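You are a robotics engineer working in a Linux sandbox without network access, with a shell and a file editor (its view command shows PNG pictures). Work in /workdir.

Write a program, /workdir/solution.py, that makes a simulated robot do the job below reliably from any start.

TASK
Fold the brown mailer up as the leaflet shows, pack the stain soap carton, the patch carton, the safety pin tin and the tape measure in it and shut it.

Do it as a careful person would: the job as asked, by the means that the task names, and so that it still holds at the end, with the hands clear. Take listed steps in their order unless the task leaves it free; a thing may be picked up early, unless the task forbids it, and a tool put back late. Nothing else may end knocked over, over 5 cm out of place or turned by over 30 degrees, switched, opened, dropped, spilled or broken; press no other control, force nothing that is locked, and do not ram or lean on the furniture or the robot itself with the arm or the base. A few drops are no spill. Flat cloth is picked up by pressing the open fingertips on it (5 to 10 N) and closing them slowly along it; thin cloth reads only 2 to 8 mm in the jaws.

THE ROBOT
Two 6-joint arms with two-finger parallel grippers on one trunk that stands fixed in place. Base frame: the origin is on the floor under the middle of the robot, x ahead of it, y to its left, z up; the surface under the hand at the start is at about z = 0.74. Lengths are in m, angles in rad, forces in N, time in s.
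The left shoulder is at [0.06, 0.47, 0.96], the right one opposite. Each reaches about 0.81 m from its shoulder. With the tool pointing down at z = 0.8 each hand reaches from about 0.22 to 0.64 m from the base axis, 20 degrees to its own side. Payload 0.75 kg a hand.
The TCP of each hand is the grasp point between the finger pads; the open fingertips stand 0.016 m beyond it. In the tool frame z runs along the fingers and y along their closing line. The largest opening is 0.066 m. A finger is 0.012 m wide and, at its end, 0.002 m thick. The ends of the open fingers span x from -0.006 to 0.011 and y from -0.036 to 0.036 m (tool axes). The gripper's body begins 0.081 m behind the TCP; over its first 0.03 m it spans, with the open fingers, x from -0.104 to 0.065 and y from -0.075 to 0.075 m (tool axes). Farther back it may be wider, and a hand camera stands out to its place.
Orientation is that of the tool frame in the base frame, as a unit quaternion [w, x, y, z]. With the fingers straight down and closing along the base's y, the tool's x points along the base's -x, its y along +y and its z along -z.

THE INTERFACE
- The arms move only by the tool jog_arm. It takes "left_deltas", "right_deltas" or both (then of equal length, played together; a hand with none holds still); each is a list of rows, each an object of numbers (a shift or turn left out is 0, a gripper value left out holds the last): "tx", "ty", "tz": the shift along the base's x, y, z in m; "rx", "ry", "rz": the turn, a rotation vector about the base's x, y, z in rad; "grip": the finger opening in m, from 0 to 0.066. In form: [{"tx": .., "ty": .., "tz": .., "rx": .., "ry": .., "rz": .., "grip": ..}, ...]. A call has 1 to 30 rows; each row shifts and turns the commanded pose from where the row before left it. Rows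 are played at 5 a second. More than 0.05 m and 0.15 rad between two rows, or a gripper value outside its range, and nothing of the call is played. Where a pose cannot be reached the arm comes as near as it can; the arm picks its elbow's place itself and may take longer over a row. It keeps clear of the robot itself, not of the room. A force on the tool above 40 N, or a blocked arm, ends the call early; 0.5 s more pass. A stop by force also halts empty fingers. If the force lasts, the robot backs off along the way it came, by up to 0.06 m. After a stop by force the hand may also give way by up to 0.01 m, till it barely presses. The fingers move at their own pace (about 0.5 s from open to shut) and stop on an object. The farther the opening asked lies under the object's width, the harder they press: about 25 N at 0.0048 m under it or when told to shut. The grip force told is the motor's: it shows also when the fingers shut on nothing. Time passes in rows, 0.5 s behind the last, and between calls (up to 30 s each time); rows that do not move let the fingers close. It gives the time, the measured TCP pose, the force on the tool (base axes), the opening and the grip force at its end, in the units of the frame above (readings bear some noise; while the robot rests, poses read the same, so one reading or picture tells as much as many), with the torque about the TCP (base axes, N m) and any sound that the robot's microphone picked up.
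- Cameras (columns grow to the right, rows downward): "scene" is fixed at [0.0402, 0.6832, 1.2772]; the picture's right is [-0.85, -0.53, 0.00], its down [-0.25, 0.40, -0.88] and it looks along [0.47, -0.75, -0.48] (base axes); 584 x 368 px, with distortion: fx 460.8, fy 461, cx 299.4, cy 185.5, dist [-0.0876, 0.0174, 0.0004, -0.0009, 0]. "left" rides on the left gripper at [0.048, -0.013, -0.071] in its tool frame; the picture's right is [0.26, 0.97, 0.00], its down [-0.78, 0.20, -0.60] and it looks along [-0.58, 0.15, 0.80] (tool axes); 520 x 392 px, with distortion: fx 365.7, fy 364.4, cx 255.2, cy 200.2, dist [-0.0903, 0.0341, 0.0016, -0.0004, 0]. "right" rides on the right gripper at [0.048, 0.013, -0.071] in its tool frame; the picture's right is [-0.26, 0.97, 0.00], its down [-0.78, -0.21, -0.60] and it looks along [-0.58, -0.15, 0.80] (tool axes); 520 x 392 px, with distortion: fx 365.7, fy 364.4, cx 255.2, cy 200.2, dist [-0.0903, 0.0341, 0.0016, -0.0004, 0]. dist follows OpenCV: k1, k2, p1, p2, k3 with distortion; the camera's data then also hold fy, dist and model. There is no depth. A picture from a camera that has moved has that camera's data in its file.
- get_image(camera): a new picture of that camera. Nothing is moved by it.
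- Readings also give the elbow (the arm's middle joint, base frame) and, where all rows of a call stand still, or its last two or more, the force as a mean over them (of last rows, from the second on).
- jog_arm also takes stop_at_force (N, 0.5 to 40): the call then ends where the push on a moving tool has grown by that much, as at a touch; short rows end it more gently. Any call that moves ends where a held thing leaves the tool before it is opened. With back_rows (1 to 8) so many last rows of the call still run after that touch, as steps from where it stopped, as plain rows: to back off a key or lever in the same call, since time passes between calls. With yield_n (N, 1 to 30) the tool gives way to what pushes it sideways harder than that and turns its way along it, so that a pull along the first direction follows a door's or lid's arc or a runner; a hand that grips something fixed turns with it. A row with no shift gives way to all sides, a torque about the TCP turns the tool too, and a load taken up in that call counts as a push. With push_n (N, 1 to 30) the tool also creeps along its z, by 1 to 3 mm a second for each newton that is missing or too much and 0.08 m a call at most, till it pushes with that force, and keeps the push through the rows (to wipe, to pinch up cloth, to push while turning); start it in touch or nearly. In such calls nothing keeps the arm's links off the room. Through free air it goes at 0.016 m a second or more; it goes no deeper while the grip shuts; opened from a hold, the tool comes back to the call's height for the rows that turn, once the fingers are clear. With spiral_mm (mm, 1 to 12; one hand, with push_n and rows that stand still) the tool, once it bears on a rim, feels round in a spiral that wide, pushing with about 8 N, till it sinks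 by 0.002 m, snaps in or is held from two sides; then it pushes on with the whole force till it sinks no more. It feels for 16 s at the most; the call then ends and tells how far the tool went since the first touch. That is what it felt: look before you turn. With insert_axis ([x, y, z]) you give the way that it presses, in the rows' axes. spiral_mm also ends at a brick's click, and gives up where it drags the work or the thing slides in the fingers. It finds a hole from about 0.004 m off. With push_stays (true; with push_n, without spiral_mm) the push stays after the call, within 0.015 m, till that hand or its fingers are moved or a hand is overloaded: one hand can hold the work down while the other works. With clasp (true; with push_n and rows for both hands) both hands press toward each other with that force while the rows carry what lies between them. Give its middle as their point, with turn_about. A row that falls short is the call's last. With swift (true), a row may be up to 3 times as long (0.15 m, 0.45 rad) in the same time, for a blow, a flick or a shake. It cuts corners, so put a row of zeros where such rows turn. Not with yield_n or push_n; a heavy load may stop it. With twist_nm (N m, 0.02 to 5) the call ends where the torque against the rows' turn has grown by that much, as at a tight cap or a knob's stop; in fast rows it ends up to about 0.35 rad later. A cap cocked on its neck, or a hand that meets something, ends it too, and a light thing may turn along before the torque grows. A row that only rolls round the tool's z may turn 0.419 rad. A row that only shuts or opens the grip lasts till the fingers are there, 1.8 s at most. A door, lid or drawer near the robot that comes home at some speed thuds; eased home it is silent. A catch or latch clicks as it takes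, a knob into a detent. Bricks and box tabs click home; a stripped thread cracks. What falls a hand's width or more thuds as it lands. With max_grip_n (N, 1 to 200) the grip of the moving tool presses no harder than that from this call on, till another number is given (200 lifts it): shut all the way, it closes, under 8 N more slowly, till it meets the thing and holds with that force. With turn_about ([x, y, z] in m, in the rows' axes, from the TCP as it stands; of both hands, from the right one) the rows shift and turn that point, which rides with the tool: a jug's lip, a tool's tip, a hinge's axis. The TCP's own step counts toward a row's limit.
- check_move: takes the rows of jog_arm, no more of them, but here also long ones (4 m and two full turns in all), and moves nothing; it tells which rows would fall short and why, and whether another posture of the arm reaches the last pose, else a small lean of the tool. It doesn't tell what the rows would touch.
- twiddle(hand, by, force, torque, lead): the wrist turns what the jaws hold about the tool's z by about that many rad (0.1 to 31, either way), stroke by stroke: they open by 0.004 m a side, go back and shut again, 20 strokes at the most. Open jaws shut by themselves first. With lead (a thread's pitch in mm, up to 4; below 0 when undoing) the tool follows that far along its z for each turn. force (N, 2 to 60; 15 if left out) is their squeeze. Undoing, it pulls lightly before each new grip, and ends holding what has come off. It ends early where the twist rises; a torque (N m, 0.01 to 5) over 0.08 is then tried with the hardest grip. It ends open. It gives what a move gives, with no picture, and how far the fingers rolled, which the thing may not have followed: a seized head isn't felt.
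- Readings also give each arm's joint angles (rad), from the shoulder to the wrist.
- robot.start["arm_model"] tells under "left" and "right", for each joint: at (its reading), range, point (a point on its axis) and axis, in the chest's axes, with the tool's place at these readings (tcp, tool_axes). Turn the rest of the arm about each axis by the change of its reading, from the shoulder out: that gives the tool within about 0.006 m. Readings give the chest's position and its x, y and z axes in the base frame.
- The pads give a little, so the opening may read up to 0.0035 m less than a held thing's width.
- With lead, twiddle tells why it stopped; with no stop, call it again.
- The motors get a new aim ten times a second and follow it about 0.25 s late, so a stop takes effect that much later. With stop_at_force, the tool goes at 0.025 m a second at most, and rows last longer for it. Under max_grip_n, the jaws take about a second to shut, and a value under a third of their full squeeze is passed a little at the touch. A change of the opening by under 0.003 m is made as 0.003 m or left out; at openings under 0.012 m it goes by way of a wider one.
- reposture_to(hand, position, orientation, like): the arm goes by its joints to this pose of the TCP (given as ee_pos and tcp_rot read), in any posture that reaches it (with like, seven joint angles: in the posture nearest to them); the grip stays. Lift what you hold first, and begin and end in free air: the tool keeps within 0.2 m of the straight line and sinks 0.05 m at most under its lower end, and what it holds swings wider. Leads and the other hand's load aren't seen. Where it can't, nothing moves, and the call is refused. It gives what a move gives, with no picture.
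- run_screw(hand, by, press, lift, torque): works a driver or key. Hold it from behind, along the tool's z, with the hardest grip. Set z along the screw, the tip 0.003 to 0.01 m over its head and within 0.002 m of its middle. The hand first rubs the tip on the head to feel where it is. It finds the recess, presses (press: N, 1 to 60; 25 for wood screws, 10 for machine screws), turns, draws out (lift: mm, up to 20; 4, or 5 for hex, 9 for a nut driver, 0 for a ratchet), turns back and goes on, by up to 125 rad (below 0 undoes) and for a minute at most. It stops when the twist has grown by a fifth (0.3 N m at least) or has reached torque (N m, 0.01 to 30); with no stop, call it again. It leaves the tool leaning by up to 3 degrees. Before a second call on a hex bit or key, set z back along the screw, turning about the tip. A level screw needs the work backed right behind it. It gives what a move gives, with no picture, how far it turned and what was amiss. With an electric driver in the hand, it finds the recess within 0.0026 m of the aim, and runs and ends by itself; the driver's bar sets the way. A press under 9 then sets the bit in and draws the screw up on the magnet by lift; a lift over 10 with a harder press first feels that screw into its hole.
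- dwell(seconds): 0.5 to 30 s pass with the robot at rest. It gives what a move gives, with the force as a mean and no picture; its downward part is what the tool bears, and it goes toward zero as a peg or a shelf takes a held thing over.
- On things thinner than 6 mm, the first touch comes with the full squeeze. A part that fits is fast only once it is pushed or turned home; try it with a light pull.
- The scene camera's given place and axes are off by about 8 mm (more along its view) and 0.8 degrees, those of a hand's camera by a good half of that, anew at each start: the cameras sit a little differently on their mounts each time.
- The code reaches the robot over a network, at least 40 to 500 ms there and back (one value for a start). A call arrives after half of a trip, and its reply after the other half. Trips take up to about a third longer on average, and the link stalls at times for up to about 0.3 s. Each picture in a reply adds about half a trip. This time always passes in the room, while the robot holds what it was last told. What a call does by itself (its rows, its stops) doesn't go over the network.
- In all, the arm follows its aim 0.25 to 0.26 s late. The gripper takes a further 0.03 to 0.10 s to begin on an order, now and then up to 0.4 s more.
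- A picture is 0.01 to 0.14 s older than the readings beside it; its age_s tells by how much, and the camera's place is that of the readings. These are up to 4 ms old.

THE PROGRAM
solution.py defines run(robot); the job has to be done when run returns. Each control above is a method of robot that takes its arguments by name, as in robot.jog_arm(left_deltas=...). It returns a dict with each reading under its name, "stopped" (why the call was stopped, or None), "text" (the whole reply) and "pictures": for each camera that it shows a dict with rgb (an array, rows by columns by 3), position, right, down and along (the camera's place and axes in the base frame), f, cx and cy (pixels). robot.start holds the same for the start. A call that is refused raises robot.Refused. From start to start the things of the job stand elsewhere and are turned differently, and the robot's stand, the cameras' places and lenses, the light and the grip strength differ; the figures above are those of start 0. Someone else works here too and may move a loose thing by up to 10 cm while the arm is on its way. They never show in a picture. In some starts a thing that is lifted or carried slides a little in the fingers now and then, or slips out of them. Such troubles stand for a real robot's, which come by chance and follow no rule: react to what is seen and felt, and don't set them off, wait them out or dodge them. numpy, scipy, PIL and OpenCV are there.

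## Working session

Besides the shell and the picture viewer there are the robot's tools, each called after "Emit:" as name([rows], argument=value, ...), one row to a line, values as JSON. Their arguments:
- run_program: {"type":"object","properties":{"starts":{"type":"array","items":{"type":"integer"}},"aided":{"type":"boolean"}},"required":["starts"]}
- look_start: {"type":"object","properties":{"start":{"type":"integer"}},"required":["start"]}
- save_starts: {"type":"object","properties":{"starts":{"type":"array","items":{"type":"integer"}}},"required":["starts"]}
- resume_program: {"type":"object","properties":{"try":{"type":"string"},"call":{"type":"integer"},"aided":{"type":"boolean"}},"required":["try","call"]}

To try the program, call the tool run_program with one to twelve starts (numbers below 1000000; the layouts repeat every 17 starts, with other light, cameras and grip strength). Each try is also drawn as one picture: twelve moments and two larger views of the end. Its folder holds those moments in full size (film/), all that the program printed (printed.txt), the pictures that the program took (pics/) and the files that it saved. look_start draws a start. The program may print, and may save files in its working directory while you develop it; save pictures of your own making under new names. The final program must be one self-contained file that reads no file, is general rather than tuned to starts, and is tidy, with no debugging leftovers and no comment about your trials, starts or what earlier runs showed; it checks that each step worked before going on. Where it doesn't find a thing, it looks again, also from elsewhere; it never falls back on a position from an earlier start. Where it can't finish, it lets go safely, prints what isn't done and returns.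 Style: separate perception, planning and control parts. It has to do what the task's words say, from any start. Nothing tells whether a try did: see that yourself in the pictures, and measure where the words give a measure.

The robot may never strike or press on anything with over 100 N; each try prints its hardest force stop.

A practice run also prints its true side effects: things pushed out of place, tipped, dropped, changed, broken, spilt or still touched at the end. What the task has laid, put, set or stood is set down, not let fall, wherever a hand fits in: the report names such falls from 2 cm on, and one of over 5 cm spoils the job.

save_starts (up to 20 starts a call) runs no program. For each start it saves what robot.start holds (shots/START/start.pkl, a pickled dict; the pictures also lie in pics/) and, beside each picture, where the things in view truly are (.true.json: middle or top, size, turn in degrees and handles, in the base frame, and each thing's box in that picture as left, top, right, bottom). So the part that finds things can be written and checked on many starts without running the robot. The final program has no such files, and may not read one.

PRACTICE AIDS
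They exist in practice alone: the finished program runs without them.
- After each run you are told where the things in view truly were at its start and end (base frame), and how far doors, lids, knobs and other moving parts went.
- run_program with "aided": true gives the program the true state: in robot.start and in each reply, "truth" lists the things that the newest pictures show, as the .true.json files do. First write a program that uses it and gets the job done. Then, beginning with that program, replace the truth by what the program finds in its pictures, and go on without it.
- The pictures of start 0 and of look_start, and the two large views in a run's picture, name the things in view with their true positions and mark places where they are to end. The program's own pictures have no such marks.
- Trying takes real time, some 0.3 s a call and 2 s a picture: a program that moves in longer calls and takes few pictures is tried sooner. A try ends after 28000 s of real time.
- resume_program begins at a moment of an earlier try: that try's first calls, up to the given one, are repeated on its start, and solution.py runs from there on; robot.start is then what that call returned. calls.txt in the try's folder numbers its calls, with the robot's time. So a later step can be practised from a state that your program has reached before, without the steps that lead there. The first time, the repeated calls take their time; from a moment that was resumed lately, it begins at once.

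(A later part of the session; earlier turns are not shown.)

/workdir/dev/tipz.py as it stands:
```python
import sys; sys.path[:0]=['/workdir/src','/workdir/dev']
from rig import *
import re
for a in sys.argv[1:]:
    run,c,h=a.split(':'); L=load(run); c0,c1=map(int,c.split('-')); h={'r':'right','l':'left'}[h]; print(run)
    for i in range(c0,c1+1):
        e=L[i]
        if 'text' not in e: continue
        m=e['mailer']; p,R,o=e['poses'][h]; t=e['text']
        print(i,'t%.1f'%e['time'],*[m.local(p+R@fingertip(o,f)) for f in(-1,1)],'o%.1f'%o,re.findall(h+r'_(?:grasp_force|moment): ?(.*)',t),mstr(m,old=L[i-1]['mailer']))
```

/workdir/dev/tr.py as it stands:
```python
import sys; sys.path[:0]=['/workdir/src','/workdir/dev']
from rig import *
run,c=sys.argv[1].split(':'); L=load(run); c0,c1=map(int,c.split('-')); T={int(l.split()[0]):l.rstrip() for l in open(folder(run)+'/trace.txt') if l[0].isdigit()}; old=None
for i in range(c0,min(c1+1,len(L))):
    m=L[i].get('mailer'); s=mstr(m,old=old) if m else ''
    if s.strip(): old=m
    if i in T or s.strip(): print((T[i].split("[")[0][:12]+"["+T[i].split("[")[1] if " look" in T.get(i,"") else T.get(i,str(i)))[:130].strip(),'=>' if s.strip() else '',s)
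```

Emit:
resume_program(try="066_start7", call=174, aided=true)

```text
start 7: the program ran to its end; ended at 302 s after 22 calls; force stops 0; side effects: kit mailer right inner is still touched; kit mailer left front ear is still touched; picture: runs/071_start7/film.png
truly, at the start (base frame, m): brown mailer middle [0.248, -0.262, 0.741], turned -92.0 degrees; stain soap carton middle [0.253, 0.182, 0.757], turned 0.0 degrees; brown mailer inside top [0.252, -0.263, 0.743], turned -92.0 degrees; patch carton middle [0.375, 0.098, 0.756], turned 0.0 degrees; safety pin tin middle [0.253, 0.098, 0.757], turned -90.0 degrees; tape measure middle [0.377, 0.182, 0.756], turned 0.0 degrees; goods board middle [0.315, 0.14, 0.744], turned -90.0 degrees; brown mailer left inner wall middle [0.255, -0.058, 0.741], turned to 0.0 degrees (shut 90.0, open 0.0); brown mailer back wall middle [0.346, -0.266, 0.741], turned to -0.0 degrees (shut 90.0, open 0.0); brown mailer left back ear middle [0.349, -0.136, 0.741], turned to 0.0 degrees (shut 90.0, open 0.0); brown mailer left lid wing middle [0.448, -0.154, 0.741], turned to 0.0 degrees (shut 90.0, open 0.0); brown mailer lid middle [0.442, -0.269, 0.741], turned to 0.0 degrees (shut 90.0, open 0.0); brown mailer left wall top middle [0.254, -0.093, 0.741], turned to 0.0 degrees (shut 90.0, open 0.0); brown mailer left outer wall middle [0.253, -0.127, 0.741], turned to 0.0 degrees (shut 90.0, open 0.0); brown mailer tuck flap middle [0.535, -0.273, 0.741], turned to -0.0 degrees (shut 90.0, open 0.0); brown mailer right back ear middle [0.34, -0.396, 0.741], turned to 0.0 degrees (shut 90.0, open 0.0)
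truly, at the end (base frame, m): brown mailer middle [0.39, -0.191, 0.741], turned -85.0 degrees; stain soap carton middle [0.253, 0.182, 0.757], turned 0.0 degrees; brown mailer inside top [0.394, -0.19, 0.743], turned -85.0 degrees; patch carton middle [0.375, 0.098, 0.756], turned 0.0 degrees; safety pin tin middle [0.253, 0.098, 0.757], turned -90.0 degrees; tape measure middle [0.377, 0.182, 0.756], turned 0.0 degrees; brown mailer right wall top middle [0.399, -0.297, 0.807], turned to 51.6 degrees (shut 90.0, open 0.0); brown mailer right outer wall middle [0.399, -0.296, 0.773], turned to 84.6 degrees (shut 90.0, open 0.0); brown mailer right front ear middle [0.36, -0.294, 0.773], turned to 89.1 degrees (shut 90.0, open 0.0); brown mailer right inner wall middle [0.396, -0.27, 0.789], turned to 82.9 degrees (shut 90.0, open 0.0); brown mailer left back ear middle [0.419, -0.087, 0.773], turned to 88.8 degrees (shut 90.0, open 0.0); brown mailer left front ear middle [0.343, -0.092, 0.773], turned to 86.3 degrees (shut 90.0, open 0.0); brown mailer right back ear middle [0.436, -0.287, 0.773], turned to 89.0 degrees (shut 90.0, open 0.0); brown mailer left outer wall middle [0.378, -0.056, 0.742], turned to 0.8 degrees (shut 90.0, open 0.0); brown mailer left lid wing middle [0.45, -0.069, 0.871], turned to -1.2 degrees (shut 90.0, open 0.0); brown mailer left wall top middle [0.375, -0.021, 0.742], turned to -0.1 degrees (shut 90.0, open 0.0)
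truly, parts that move: brown mailer left inner wall turns from 90 (shut) to 0 (open) degrees: 0 at the start, 0 to 17.3 on the way, 17.3 at the end; brown mailer back wall turns from 90 (shut) to 0 (open) degrees: -0 at the start, -0 to 88.7 on the way, 86.8 at the end; brown mailer left back ear turns from 90 (shut) to 0 (open) degrees: 0 at the start, 0 to 90.4 on the way, 88.8 at the end; brown mailer left lid wing turns from 90 (shut) to 0 (open) degrees: 0 at the start, -10.2 to 0.9 on the way, -1.2 at the end; brown mailer lid turns from 90 (shut) to 0 (open) degrees: 0 at the start, 0 to 2.7 on the way, 2.4 at the end; brown mailer left wall top turns from 90 (shut) to 0 (open) degrees: 0 at the start, -0.1 to 0 on the way, -0.1 at the end; brown mailer left outer wall turns from 90 (shut) to 0 (open) degrees: 0 at the start, 0 to 0.8 on the way, 0.8 at the end; brown mailer tuck flap turns from 90 (shut) to 0 (open) degrees: -0 at the start, -0 to 0.4 on the way, 0.4 at the end
call 196     return self.hands.move(aims, **options)
           ~~~~~~~~~~~~~~~^^^^^^^^^^^^^^^^^
  File "/workdir/src/c_control.py", line 199, in move
    raise Trouble(reply["stopped"])
c_control.Trouble: stopped in row 4 (right hand): the held thing left the tool; the commanded pose is now the measured one
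```

```bash
cd /workdir && python dev/tr.py 71.7:190-198 | cut -c1-190; python dev/tipz.py 71.7:195-196:r | cut -c1-150; tail -3 runs/071_start7/calls.txt | cut -c1-300
```

```text
190 roll_side_w R -40,-85,111 e-0,-4,-2 F-3,-3,3 o66 => @392,-193,4.5 F=87 B=87 L=2 lfe=86 lbe=90 li=17 lw=-1 rfe=90 rbe=90 ro=90 rt=6 ri=24
191 roll_side_w R -21,-114,84 e1,-1,-1 F1,-1,1 o0 => lbe=89 rfe=89 rbe=88 ro=80 rt=3 ri=22
194   look l[292 0.88] dF=4 dlfe=-5 dlbe=-3 dro=3 dri=-4  
195 roll_side_w R -19,-98,40 e-2,-1,-3 F-0,3,21 o44 g9 => ro=84 rt=56 ri=75
196 roll_side_w R -20,-97,45 e3,-18,32 F-0,1,1 o34 g1  stopped in row 4 (right hand): the held thing left the tool; the commanded => rt=52 ri=83
71.7
195 t300.4 [ -12.5 -110.1   22.7] [-25.  -86.2  58. ] o44.4 ['[0.15, 0.35, -0.18]', '9.1'] ro=84 rt=56 ri=75
196 t302.5 [ -16.3 -109.8   34.8] [-23.7 -84.2  55.7] o33.8 ['[0.05, 0.05, 0.01]', '1.1'] rt=52 ri=83
194 296.9 s get_image
195 300.4 s jog_arm
196 302.5 s jog_arm
```

```bash
cd /workdir && wc -l src/*.py && cat src/e_steps.py
```

```text
  237 src/a_geometry.py
  413 src/b_perception.py
  202 src/c_control.py
  189 src/d_skills.py
  477 src/e_steps.py
 1518 total
from d_skills import *


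# =====================================================================================================
# Planning, second part: the steps of the job.
# =====================================================================================================

WING_EDGE = (210, -147)


class Job(Skills):
    def __init__(self, robot):
        super().__init__(robot)
        self.goods, self.board_edge, self.lane, self.packed = {}, None, None, []

    # ----- the goods' whereabouts

    def see_goods(self, names, camera="left", level=BOARD, near=False):
        view = self.eyes.view(camera, (1, 0.3))
        found = {name: find_good(view, name, level, near) for name in names}
        return {name: good for name, good in found.items() if good}

    def search_goods(self, names, middle):
        """Looks from one place after the other, round about a middle, until the named goods are found."""
        missing = set(names)
        for dx, dy in ((0, 0), (0, -110), (90, 70), (-60, 70), (90, -110), (0, 170), (-60, -110)):
            target = np.array([max(middle[0] + dx, 260), middle[1] + dy, TABLE])
            aim = self.viewpoint("left", target + (-70, 0, 340), target, 0)
            if self.hands["left"].reaches(aim):
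                self.move({"left": [aim]}, free=["left"])
                found = self.see_goods(missing)
                self.goods |= found
                missing -= set(found)
            if not missing:
                return
        raise Trouble(f"the {' and the '.join(missing)} could not be found")

    def survey(self):
        self.search_goods(GOODS, self.mailer.origin + (70, 350, 0))
        self.board_edge = min(good.place[1] for good in self.goods.values()) - 43
        self.lane = min(-200, self.board_edge - 250)

    # ----- back and front wall

    def wing_pinch(self, back, wing, away=0, grip=None, tilt=0, lid=None, **how):
        """The right hand's aim with the right wing between its fingers, for given folds of the back wall and
        the wing, and with the base tilted about the front crease."""
        state = self.mailer.but({"back": back, "lid": min(back, 8) if lid is None else lid, "right wing": wing})
        axes, pivot, swing = state.frames()["right wing"][0], state.at(-WALL_U, 0), turn(state.along(0, -tilt * DEG))
        place = pivot + swing @ (state.on("right wing", 210, -129 - away) - pivot)
        return Aim(place, swing @ tool_axes(axes[:, 1], -axes[:, 2]), fingertip(), grip, **how)

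    def bring_wing_in_reach(self):
        for _ in range(4):
            if self.hands["right"].stretch(self.pry_aim("right wing", WING_EDGE, -1, 56, -1, 45, 54)) < 588:
                return
            x, y = self.mailer.origin[:2]
            self.drag(70, -10, np.clip(x, 250, 320), max(y - 110, self.lane - 20), -4)

    def take_wing(self):
        self.bring_wing_in_reach()
        self.pry("right wing", WING_EDGE, 57)
        self.approach("right", lambda: [self.rise("right", 110), self.wing_pinch(0, 42, 45, 56, by_joints=True)])
        self.move({"right": [self.wing_pinch(0, 42, 16), self.wing_pinch(0, 42, pace=10), Grip(0)]}, max_grip_n=200)

    def raise_lid(self):
        """With the wing in its fingers, the right hand brings the blank into the lane and lifts the lid."""
        self.mailer = Mailer(max(self.mailer.origin[0], 295), self.lane, 0, self.mailer.folds)
        self.move({"right": [self.wing_pinch(0, 42)]}, pace=20)
        self.expect({"right wing": 42})
        self.look(6)
        self.move({"left": self.hold_way("left", -10, 60, -70) + self.press_way("left")})
        self.move({"right": [self.wing_pinch(*folds) for folds in ((10, 36), (25, 28), (40, 20), (60, 10), (82, 0))]}, pace=30, wait=1)
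        self.move({"right": [self.wing_pinch(62, 5), self.wing_pinch(40, 10, lid=3)]}, pace=30)
        self.move({"left": self.unhold_way("left")}, free=["left"])
        self.mailer = Mailer(388, self.lane, 0, self.mailer.folds)
        self.move({"right": [self.wing_pinch(40, 10, lid=3)]}, pace=20)
        self.expect({"back": 40, "lid": 3, "right wing": 10}, 5)
        self.look(6)

    def crease_front_wall(self):
        self.move({"left": self.hold_way("left", -105, 40, -90, opening=20) + self.press_way("left")})
        self.move({"right": [self.wing_pinch(42, 10 - tilt / 5, tilt=tilt, lid=5) for tilt in (10, 20, 30, 40, 52)]}, pace=30, wait=1)
        self.move({"right": [self.wing_pinch(40, 10 - tilt / 5, tilt=tilt, lid=3) for tilt in (40, 26)]}, pace=30)
        self.move({"left": self.unhold_way("left", 90)}, free=["left"])
        self.move({"right": [self.wing_pinch(38, 10 - tilt / 5, tilt=tilt, lid=2) for tilt in (13, 0)]}, pace=30)
        self.expect({"front": 20, "back": 38}, 6)
        self.look(5)

    def overfold_back_wall(self):
        self.move({"left": self.hold_way("left", -30, 160, -90, 45, 36, 90) + self.press_way("left")})
        self.move({"right": [self.wing_pinch(back, 10 - (back - 40) / 4.5) for back in np.linspace(50, 150, 8)]}, pace=30, wait=4.6)
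        self.move({"right": [self.wing_pinch(back, -8, lid=lid) for back, lid in ((135, 5), (120, 2), (105, -4), (92, -15))]}, pace=30, wait=0.4)
        self.move({"right": [self.wing_pinch(88, -8, lid=-5), Grip(40), self.wing_pinch(88, -8, 60, lid=-5)]}, pace=30, free=["right"])
        self.move({"left": self.unhold_way("left", 80) + [self.park("left")], "right": [self.over("right", -35, -200, 100)]}, free=HANDS)
        self.expect({"back": 84, "lid": -2, "right wing": 0}, 7)
        self.look(5)

    def pry_side_walls(self):
        self.pry("right inner", (-36, -234.2), 63)
        self.move({"right": [self.over("right", -45, -100, 100), self.over("right", -45, 100, 100)]})
        self.pry("left inner", (-36, 234.2), 63)

    def overfold_front_wall(self):
        def aim(fold, reach, lean, opening, forward=0, up=0, **how):
            axes = self.tool(lean, 0, 0)
            edge = self.mailer.but({"front": fold}).on("front", -WALL_U - reach, -28, 0)
            return Aim(edge + self.mailer.along(forward, 0, up), axes, fingertip(opening, -1), opening, **how)

        def on_edge(fold, forward, **how):
            return aim(fold, WALL_HEIGHT, 10, 58, forward + 2.5, -15, **how)
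        self.move({"right": [self.over("right", -60, -28, 90)]})
        self.approach("right", lambda: [aim(self.mailer.folds["front"], WALL_HEIGHT, 10, 58, -10, 50, by_joints=True)])
        start, push = self.mailer.folds["front"], self.mailer.along(3, 0, 0)
        self.move({"right": [on_edge(start, -9)], "left": self.hold_way("left", 33, 84, -66, 34, 26, 70) + self.press_way("left")}, free=["right"])
        self.move({"right": [on_edge(fold, 1, pace=10, push=push) for fold in (start, 35, 50)] + [on_edge(70, 1, push=push)]
                   + [aim(fold, 50, 10, opening, push=push) for fold, opening in ((90, 58), (110, 58), (142, 40))]}, pace=16, wait=2.6)
        self.move({"right": [aim(120, 56, 10, 40), aim(100, 62, 10, 40, up=10), aim(90, 62, 10, 40, -10, 35)]}, pace=20, free=["right"])
        self.expect({"front": 76}, 10)

    # ----- ears and side walls

    def fold_ears(self, hand):
        s = SIDE[hand]
        self.move({hand: [Aim(self.mailer.at(-30, s * 230, 110), self.tool(40, -s * 90), fingertip(), 0, by_joints=True)]}, free=[hand])
        self.look()
        for wall, end in (("back", 1), ("front", -1)):
            ear = f"{hand} {wall} ear"

            def aim(fold, off=0, up=0, force=0, reach=42, **how):
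                axes, origin = self.mailer.but({ear: fold}).frames()[ear]
                place = origin + axes @ (end * (WALL_U + 22), s * (EAR_V + reach), -2 - off)
                slew = np.interp(fold, (0, 100, 160), (-6, -6, 16))
                return self.in_reach(hand, (Aim(place + up * UP, self.tool(51 + more / 2, -s * (90 - end * slew - more)), fingertip(), 0,
                                                force * axes[:, 2], **how) for more in range(16)))
            self.move({hand: [aim(0, 20, 6).drawn_back(90), aim(0, 20, 6)]}, free=[hand])
            self.move({hand: [aim(fold, force=1.5) for fold in (0, 20, 40, 60, 75, 90, 110, 125, 140, 160)]}, pace=15, wait=2)
            self.move({hand: [aim(125, 4), aim(95, 8), aim(90, 30, 25), aim(90, 75, 85)]}, pace=30, free=[hand])
            self.expect({ear: 84})
            self.expect({wall: self.mailer.folds[wall] - 3}, 5)
            self.look()

    def fold_right_ears(self):
        """The right side wall is also creased now, while the left hand has a firm hold on the base."""
        self.move({"right": [self.rise("right", 130)]})
        self.fold_ears("right")
        self.scoop_side_wall("right")
        self.move({"right": [self.under_side_wall("right", 88, 52, 3)]}, wait=1.5)
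        self.move({"right": [self.under_side_wall("right", fold, 50, 0) for fold in (70, 50, 36)]
                   + [self.under_side_wall("right", 36, 50, 0).drawn_back(95, False)]}, pace=25, free=["right"])
        self.expect({"right outer": 48})
        self.look()

    def fold_left_ears(self):
        self.move({"right": [self.rise("right", 170)] + self.hold_way("right", -16, -40, 90, 0, 36, 130, 0) + self.press_way("right")})
        self.move({"left": self.unhold_way("left", 90)}, free=["left"])
        self.fold_ears("left")

    def draw_ears(self, depth, last, force):
        """The left fingers lie across the top edges of the left ears, press and close, which draws both walls upright."""
        def aim(opening, w, force=0, **how):
            return Aim(self.mailer.at(0, EAR_V - depth, w), self.tool(68, -90), (8, 0, 16), opening, -force * UP, **how)
        stroke = [(opening, np.interp(opening, (4, 30, OPEN), (45, 53, 63))) for opening in np.linspace(60, last, round((OPEN - last) / 6))]
        self.move({"left": [aim(OPEN, 85).drawn_back(70 * (self.mailer.local(self.hands["left"].where(fingertip()))[1] > EAR_V)),
                            aim(OPEN, 85), aim(OPEN, 74, pace=15)]}, free=["left"])
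        self.move({"left": [aim(OPEN, 64, pace=6), aim(OPEN, 63, force)] + [aim(*stage, force) for stage in stroke]}, wait=1, max_grip_n=200)
        self.holds["left"] = self.mailer.at(0, EAR_V - depth, stroke[-1][1]), self.tool(68, -90)

    def square_walls(self):
        """A long stroke renews the walls' creases, and a short one brings the walls upright and holds them."""
        self.draw_ears(38, 12, 14)
        self.let_go_of_ears(0)
        self.draw_ears(28, 47, 14)
        self.move({"right": self.unhold_way("right", 150)}, free=["right"])
        self.expect({"front": 88, "back": 89}, 3)

    def at_side(self, hand, inward, w, lean=0, opening=0, grip=None, finger=1, **how):
        """An aim at the hand's side wall: the inner (1) or outer (-1) finger's tip, inward of that wall's crease.
        The hand leans away from the lid, and the inner finger keeps off the front wall."""
        s, (u, slant) = SIDE[hand], (-22, 19) if finger == 1 else (-32, 15)
        axes = turn(self.mailer.along(0, -slant * DEG)) @ self.tool(lean, -s * 90, 90)
        return Aim(self.mailer.at(u, s * (OUTER_V - inward), w), axes, fingertip(opening, -s * finger), opening if grip is None else grip, **how)

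    def on_inner_wall(self, hand, top, inner, reach, lean, spread, force=0, finger=1):
        """A fingertip on the inner wall. The outer finger pushes with the hand opened by spread; where the inner
        finger pushes, the outer one stays outside the wall by spread."""
        swing = top + inner
        inward = 6.8 * sin(top) + reach * sin(swing) - 2 * cos(swing)
        w = 64.5 + 6.8 * cos(top) + reach * cos(swing) + 2 * sin(swing)
        push = self.mailer.along(0, -SIDE[hand] * force * cos(swing), -force * sin(swing))
        opening = min((inward + 2 + spread) / cos(lean), OPEN) if finger == 1 else spread
        return self.at_side(hand, inward, w, lean, opening, finger=finger, push=push)

    def under_side_wall(self, hand, fold, lean, force):
        push = self.mailer.along(0, -SIDE[hand] * force * sin(fold), force * cos(fold))
        return self.at_side(hand, -57 * cos(fold) - 2 * sin(fold), 1.5 + 57 * sin(fold) - 2 * cos(fold), lean, OPEN, finger=-1, push=push)

    def scoop_side_wall(self, hand):
        """The outer finger's pad gets under the flap's edge, lifts it, and goes on in under the outer wall."""
        def aim(inward, w, lean, **how):
            return self.at_side(hand, inward, w, lean, OPEN, finger=-1, **how)

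        def edge():
            _, v, w = self.mailer.local(self.mailer.on(f"{hand} inner", -32, SIDE[hand] * 234.2, 0))
            return OUTER_V - abs(v), w
        self.approach(hand, lambda: [self.rise(hand, 90), aim(edge()[0] - 8, 3, 36).drawn_back(70)])
        self.move({hand: [aim(edge()[0] - 8, 3, 36)]}, free=[hand])
        touch = edge()[0] + 0.72 * (edge()[1] - 3)
        self.move({hand: [aim(touch + 2, 3, 36, pace=10), aim(touch + 10, 14, 39), aim(touch + 22, 20, 43), aim(-80, 14, 46), aim(-62, 8, 48)]
                   + [self.under_side_wall(hand, *stage) for stage in ((10, 48, 2), (20, 48, 4), (35, 48, 4), (50, 50, 3), (70, 50, 3), (88, 52, 3))]},
                  pace=14, max_grip_n=200)
        self.side_wall_is_up(hand)

    def raise_side_wall(self, hand):
        """Pushes a side wall upright that is half way up already."""
        def before():
            return self.under_side_wall(hand, self.mailer.folds[f"{hand} outer"] - 12, 50, 0)
        self.approach(hand, lambda: [self.rise(hand, 150), before().drawn_back(100)])
        self.move({hand: [before()]}, free=[hand])
        self.move({hand: [self.under_side_wall(hand, *stage) for stage in ((self.mailer.folds[f"{hand} outer"], 50, 0), (70, 50, 2), (88, 52, 3))]}, pace=12)
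        self.side_wall_is_up(hand)

    def side_wall_is_up(self, hand):
        self.expect({f"{hand} outer": 87, f"{hand} front ear": 89, f"{hand} back ear": 89}, 4)
        self.expect({f"{hand} top": 3, f"{hand} inner": self.mailer.folds[f"{hand} inner"]}, 4)
        self.look()

    def roll_side_wall(self, hand):
        """The inner finger's pad presses the wall's top strip flat and its tip turns the inner wall down, while
        the outer finger stays behind the wall."""
        def aim(*where, **how):
            return self.at_side(hand, *where, **how)

        past_the_edge = (0, 15, 8, 56, OPEN, 2), (5, 25, 14, 60, OPEN, 3), (10, 28, 14, 65, OPEN, 3)
        top_strip = (0, 25, 14, 48, 16, 1.5), (12, 27, 14, 50, 14, 4), (25, 28, 13, 53, 12, 4), (45, 30, 12, 56, 8, 5), (65, 30, 11, 58, 5, 6)
        inner_wall = (85, 38, 15, 40, 3, 4), (85, 50, 25, 18, 2, 3), (85, 62, 36, 7, 2, 3), (85, 70, 46, 2, 2, 3)
        self.move({hand: [self.on_inner_wall(hand, *stage, finger=-1) for stage in past_the_edge]}, pace=20)
        self.move({hand: [Grip(0), aim(-8, 106, 58), aim(-28, 88, 48), aim(-10, 85, 48)]}, pace=20)
< truncated lines 246-248 >
...elf.move({hand: [self.on_inner_wall(hand, *stage) for stage in top_strip] + [aim(17, 63, 58, 42, push=-10 * UP), aim(17, 60, 58, 42, push=-20 * UP)]},
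                  pace=20, wait=1)
        self.move({hand: [self.on_inner_wall(hand, *stage) for stage in inner_wall] + [aim(30, 10, 0, 33, pace=6, push=-2 * UP)]}, pace=10, twist=0.1, wait=0.2)
        self.expect({f"{hand} outer": 89, f"{hand} top": 94, f"{hand} inner": 62}, 3)
        self.look()
        self.latch_side_wall(hand)

    def latch_side_wall(self, hand):
        """A low pinch draws the inner wall's foot over the floor to its slots. Lighter fingers that slide down pull the tabs in."""
        def pinch(w, force=0, **how):
            return self.at_side(hand, 8.3, w, 0, 10, 0, push=-force * UP, **how)

        heard = self.move({hand: [self.at_side(hand, opening - 1.5, w, -2, opening) for opening, w in ((27, 11), (22, 12), (17, 13), (13, 14))]
                           + [pinch(14), Grip(0)]}, max_grip_n=200)
        self.expect({f"{hand} outer": 89.6, f"{hand} top": 72, f"{hand} inner": 108, "front": 89, "back": 89}, 1)
        self.look()
        for attempt in range(4):
            if attempt and "click" not in heard:
                heard += self.move({hand: [self.at_side(hand, 13, 10, 0, 16), self.at_side(hand, 13, 20, 0, 16, pace=6), pinch(20), Grip(0)]}, max_grip_n=200)
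            if "click" not in heard:
                heard += self.move({hand: [pinch(14), pinch(13, 16), pinch(7, 19, pace=3)]}, max_grip_n=8)
                heard += self.move({hand: [pinch(10)]})
        if "click" not in heard:
            raise Trouble(f"the {hand} wall's tabs did not click")
        self.expect({f"{hand} top": 81, f"{hand} inner": 99}, 0.5)

    def let_go_of_ears(self, away):
        place, axes = self.holds.pop("left")
        place = place + self.mailer.along(0, -6)
        self.move({"left": [Aim(place, axes, (8, 0, 16), push=-8 * UP, pace=5), Aim(place + 14 * UP, axes, (8, 0, 16), pace=7),
                            Aim(np.r_[place[:2], TABLE + 90], axes, (8, 0, 16)).drawn_back(away, False)]}, free=["left"])

    def slide_to(self, x, y, others=lambda: {}):
        """The right hand, pinching its side wall, slides the mailer to a new place."""
        self.mailer = Mailer(x, y, 0, self.mailer.folds)
        self.move({"right": [self.at_side("right", 8.3, 12, 0, 10, 0)]} | others(), pace=20, max_grip_n=200)
        self.look(4)

    def take_wall(self):
        self.approach("right", lambda: [self.at_side("right", 15, 95, 0, 24, by_joints=True)])
        self.move({"right": [self.at_side("right", 15, 85, 0, 24), self.at_side("right", 15, 14, 0, 24, pace=25)]}, free=["right"])
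        self.move({"right": [self.at_side("right", 8.3, 13, 0, 10, 0), Grip(0)]}, max_grip_n=200)

    def let_go_of_wall(self, hand):
        self.move({hand: [Grip(24), self.at_side(hand, 15, 40, 0, 24), self.at_side(hand, 15, 100, 0, 24)]}, free=[hand])

    def close_right_side(self):
        self.square_walls()
        self.raise_side_wall("right")
        self.roll_side_wall("right")
        self.let_go_of_ears(75)

    def close_left_side(self):
        self.slide_to(self.mailer.origin[0] - 10, min(self.lane, self.board_edge - 266))
        self.scoop_side_wall("left")
        self.slide_to(375, min(-145, self.board_edge - 130), lambda: {"left": [self.under_side_wall("left", 88, 52, 3)]})
        self.roll_side_wall("left")
        self.let_go_of_wall("left")
        self.let_go_of_wall("right")

    # ----- packing

    def beside(self):
        return Aim(self.mailer.at(-40, 215, 120), self.tool(10, 0, -90), fingertip(), by_joints=True)

    def grasp(self, name, lean, up, grip=None, **how):
        """The left hand's aim at a good. A round one is taken where its neighbours leave the most room for the
        fingers, and the hand leans less where the beam is near."""
        good = self.goods[name]
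        others = [other.corners()[:, :2].astype("f4") for other in self.goods.values() if other is not good]

        def room(yaw):
            tips = [good.place + side * 37 * heading(yaw + 90) for side in (-1, 1)]
            return min([12] + [-cv2.pointPolygonTest(cv2.convexHull(other), tuple(tip[:2]), True) for other in others for tip in tips]) - abs(yaw) / 30
        yaw = (good.yaw + 90) % 180 - 90 if good.is_carton else max(range(-75, 91, 15), key=room)
        for lean in range(lean, -24, -4):
            axes = turn(heading(yaw - 90) * lean * DEG) @ tool_axes(-UP, heading(yaw - 90))
            if off_beam(good.place + 9 * UP + (HAND_CORNERS - fingertip()) @ axes.T) > 8:
                break
        return Aim(good.place + up * UP, axes, fingertip(), grip, **how)

    def still_there(self, name, slack, near=False):
        """Looks at a good from where the left hand is, and tells whether it lies where it was thought to."""
        before, good = self.goods[name], self.see_goods([name], level=self.goods[name].place[2], near=near).get(name)
        if good is None:
            self.move({"left": [self.rise("left", 110)]})
            self.search_goods([name], before.place)
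            return False
        good.place[2] = np.clip(good.place[2], TABLE, BOARD)
        self.goods[name] = good
        return np.linalg.norm(good.place[:2] - before.place[:2]) < slack

    def take(self, name, lean):
        """Lifts one of the goods. Gives the middle of its underside in the tool's frame."""
        arm = self.hands["left"]
        self.move({"left": [self.rise("left", 100), self.beside()]})
        for _ in range(6):
            self.move({"left": [self.grasp(name, lean, 80, OPEN, by_joints=True)]}, free=["left"])
            if not self.still_there(name, 15):
                continue
            self.move({"left": [self.grasp(name, lean, 30)]}, free=["left"])
            if not self.still_there(name, 8, near=True):
                continue
            self.move({"left": [self.grasp(name, lean, 8, pace=12), self.grasp(name, lean, 8), Grip(0)]}, max_grip_n=7)
            tcp, axes = arm.pose()
            if abs(arm.opening - GOODS[name][1]) < 6:
                self.move({"left": [self.grasp(name, lean, 30, pace=15), self.grasp(name, lean, 80), self.beside()]}, free=["left"])
                return (self.goods[name].place - tcp) @ axes
            self.move({"left": [Grip(OPEN), self.grasp(name, lean, 80)]}, free=["left"])
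        raise Trouble(f"the {name} could not be picked up")

    def put(self, name, foot, u, v, tilt, lean):
        """Sets the held thing down in the mailer. The hand tilts away from a side wall that is near, and where it
        has to tilt more to reach, it keeps farther from the left wall."""
        arm, width = self.hands["left"], GOODS[name][1]

        def slanted(slant, up, grip, how):
            axes = turn(self.mailer.along(-slant * DEG, 0)) @ turn(self.mailer.along(0, -lean * DEG)) @ self.tool(0, 0, -90)
            place = self.mailer.at(u, min(v, 90 - width / 2 - 52 * np.tan((22 + slant) * DEG)), CARD + width / 2 * abs(sin(slant)))
            return Aim(place + self.mailer.along(0, up * sin(slant) / 3, up), axes, foot, grip, **how)

        def aim(up, grip=None, **how):
            return self.in_reach("left", (slanted(slant, up, grip, how) for slant in range(tilt, 40)))
        self.approach("left", lambda: [aim(95, by_joints=True)])
        self.move({"left": [aim(25, pace=25), aim(1, pace=10), aim(1)]}, wait=0.2)
        self.move({"left": [Grip(arm.opening + 5), aim(25, pace=12), aim(95)]}, free=["left"])
        del self.goods[name]

    def pack(self):
        for name, *slot in (("patch carton", 6, 52, -6, 18), ("tape measure", 32, -56, 17, 24),
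                            ("safety pin tin", -24, -56, 17, 4), ("stain soap carton", 4, -5, 0, 8)):
            foot = self.take(name, slot[3])
            place = 346, min(-45, self.board_edge - 112)
            if np.linalg.norm(self.mailer.origin[:2] - place) > 15:
                self.take_wall()
                self.slide_to(*place)
                self.let_go_of_wall("right")
                self.move({"right": [self.park("right", 330)]}, free=["right"])
            self.put(name, foot, *slot)
        self.move({"left": [self.beside(), self.park("left", 300)]}, free=["left"])
        self.move({"right": [self.viewpoint("right", self.mailer.at(-50, -110, 260), self.mailer.at(0, 10), 70)]}, free=["right"])
        self.look()
        print({name: self.mailer.local(good.place).round() for name, good in self.see_goods(GOODS, "right", TABLE + CARD).items()})
        self.move({"right": [self.park("right", 300)]}, free=["right"])

    # ----- shutting

    def lid_at(self, lid, tuck=0):
        return self.mailer.but({"back": 90, "lid": lid, "tuck": tuck})

    def lid_slant(self):
        return self.mailer.folds["lid"] + self.mailer.folds["back"] - 90

    def on_wing(self, hand, lid, wing, grip, lean=22, **how):
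        s = SIDE[hand]
        axes, origin = self.mailer.but({"back": np.interp(lid, (5, 20), (86, 90)), "lid": lid, f"{hand} wing": wing}).frames()[f"{hand} wing"]
        return Aim(origin + axes @ (LID_U + 92, s * (WING_V + 33), CARD / 2), axes @ tool_axes((-cos(lean), -s * sin(lean), 0), -s * UP), fingertip(), grip, **how)

    def off_wing(self, hand):
        s = SIDE[hand]
        return [Grip(14), self.on_wing(hand, 44, 91, 14, 18).drawn_back(50, False),
                Aim(self.mailer.at(-40, 190 * s, 180), self.tool(55, -s * 55), fingertip(), 44, by_joints=True)]

    def fold_wings(self):
        lid = self.lid_slant() + 4
        self.move({hand: [self.on_wing(hand, lid, 0, 40).drawn_back(55), self.on_wing(hand, lid, 0, 40, pace=25)] for hand in HANDS}, free=HANDS)
        self.move({hand: [Grip(0)] + [self.on_wing(hand, 2, wing, 0) for wing in (15, 35, 55, 75, 96)] for hand in HANDS}, pace=20, twist=0.11, max_grip_n=200)
        self.expect({"lid": 0, "left wing": 95, "right wing": 95}, 4)
        self.look(4)
        self.move({hand: [self.on_wing(hand, lid, wing, 0, lean) for lid, wing, lean in ((12, 96, 22), (25, 94, 22), (44, 91, 18))] for hand in HANDS}, pace=15)
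        self.expect({"lid": 39, "left wing": 89, "right wing": 89}, 4)

    def on_tuck(self, lid, tuck, grip, **how):
        axes, origin = self.lid_at(lid, tuck).frames()["tuck"]
        return Aim(origin + axes @ (TUCK_U + 29, -72, CARD / 2), axes @ tool_axes((-cos(76), sin(76), 0), -UP), fingertip(), grip, **how)

    def bend_tuck(self):
        """The right hand takes the tuck by its end, the left one holds the mailer down, and the tuck is turned over."""
        self.move({"right": self.off_wing("right")})
        self.approach("right", lambda: [self.on_tuck(self.lid_slant(), 0, 44).drawn_back(60)])
        lid = self.lid_slant()
        self.move({"right": [self.on_tuck(lid, 0, 44).drawn_back(28, False), self.on_tuck(lid, 0, 44, pace=15), Grip(0)]}, max_grip_n=200)
        self.move({"left": self.off_wing("left")}, free=["left"])
        self.look()
        self.move({"left": self.hold_way("left", -22, 98, -90, 36, OPEN, closing=180, w=68)}, free=["left"])
        self.move({"left": self.press_way("left", 20)})
        self.move({"right": [self.on_tuck(*folds, 0) for folds in ((50, 5), (60, 15), (56, 40), (50, 65), (45, 85), (42, 97))]}, pace=15, wait=1.6)
        self.move({"right": [self.on_tuck(42, 75, 0), self.on_tuck(42, 56, 0), Grip(30), self.on_tuck(42, 56, 30).drawn_back(50, False)]}, free=["right"])
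        self.expect({"lid": 39, "tuck": 50}, 6)
        self.look()

    def over_lid(self, lean):
        """The right tool's axes for work on the tuck: it closes along u and leans towards the lid's hinge."""
        return turn(self.mailer.along(0, -lean * DEG)) @ self.tool(18, 90, 180)

    def round_tuck(self, lid, tuck, reach, off=0, force=0, **how):
        """The right hand's front fingertip on the tuck, reach from its crease. The hand leans so that the rear
        fingertip touches the lid once the tuck is folded in far enough."""
        span = 56
        axes = self.over_lid(lid - 88 + np.arcsin((reach + 2) * sin(max(tuck, 112)) / span) / DEG)
        touch = self.lid_at(lid, tuck).on("tuck", TUCK_U + reach, -5, 0)
        return Aim(touch - off * axes[:, 2], axes, fingertip(span, 1), span, -force * UP, **how)

    def tuck_in(self):
        """One fingertip folds the tuck under while the other lowers the lid, and goes on to press it home."""
        self.approach("right", lambda: [self.rise("right", 230), self.round_tuck(self.lid_slant(), self.mailer.folds["tuck"], 40, 50, by_joints=True)])
        lid, tuck = self.lid_slant(), self.mailer.folds["tuck"]
        self.move({"right": [self.round_tuck(lid, tuck, 40, 10)]}, free=["right"])
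        self.move({"right": [self.round_tuck(lid, fold, 40, force=2) for fold in (tuck, 70, 85, 100, 117)]}, pace=12)
        self.move({"right": [self.round_tuck(*stage, force=2) for stage in ((50, 119, 40), (60, 119, 40), (66, 116, 40), (72, 112, 38))]}, pace=11, twist=0.08)
        self.expect({"lid": 69, "tuck": 116}, 5)
        self.look()
        axes, origin = self.lid_at(70).frames()["lid"]
        reach = ((self.hands["right"].where(fingertip(56, -1)) - origin) @ axes)[0]

        def on_lid(lid, lean, force, opening=OPEN, up=0, **how):
            return Aim(self.lid_at(lid).on("lid", reach, -5, 0) + up * UP, self.over_lid(lean), fingertip(opening, -1), opening, -force * UP, **how)
        self.move({"right": [on_lid(72, 22, 3, 61), on_lid(74, 16, 4), on_lid(77, 2, 5), on_lid(83, -5, 6), on_lid(90, -6, 8), on_lid(90, -4, 16)]}, pace=8, twist=0.08, wait=1)
        self.move({"right": [on_lid(90, -4, 0), on_lid(90, -4, 0, up=10, pace=5), on_lid(90, -4, 0, up=60)]}, free=["right"])
        self.move({"left": self.unhold_way("left") + [self.park("left", 300)]}, free=["left"])
        self.expect({"back": 89, "lid": 87, "tuck": 91}, 3)

    def press_shut(self):
        """Both right fingertips press the lid home, just behind its front edge."""
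        def aim(w, force=0, **how):
            return Aim(self.mailer.at(-50, 0, w), self.tool(10, 90, 90), fingertip(), OPEN, -force * UP, **how)
        self.approach("right", lambda: [aim(125, by_joints=True)])
        self.move({"right": [aim(85, pace=20), aim(72, 4, pace=5), aim(66, 10, pace=3), aim(66, 22)]}, wait=1.2)
        self.move({"right": [aim(66), aim(76, pace=5), aim(125)]}, free=["right"])
        self.move({"right": [self.park("right", 300)]}, free=["right"])
        self.expect({"back": 90, "lid": 89, "tuck": 90}, 3)
        self.look()

    def stages(self):
        return (self.calibrate, self.survey, self.take_wing, self.raise_lid, self.crease_front_wall, self.overfold_back_wall,
                self.pry_side_walls, self.overfold_front_wall, self.fold_right_ears, self.fold_left_ears, self.close_right_side, self.close_left_side,
                self.pack, self.fold_wings, self.bend_tuck, self.tuck_in, self.press_shut)
```

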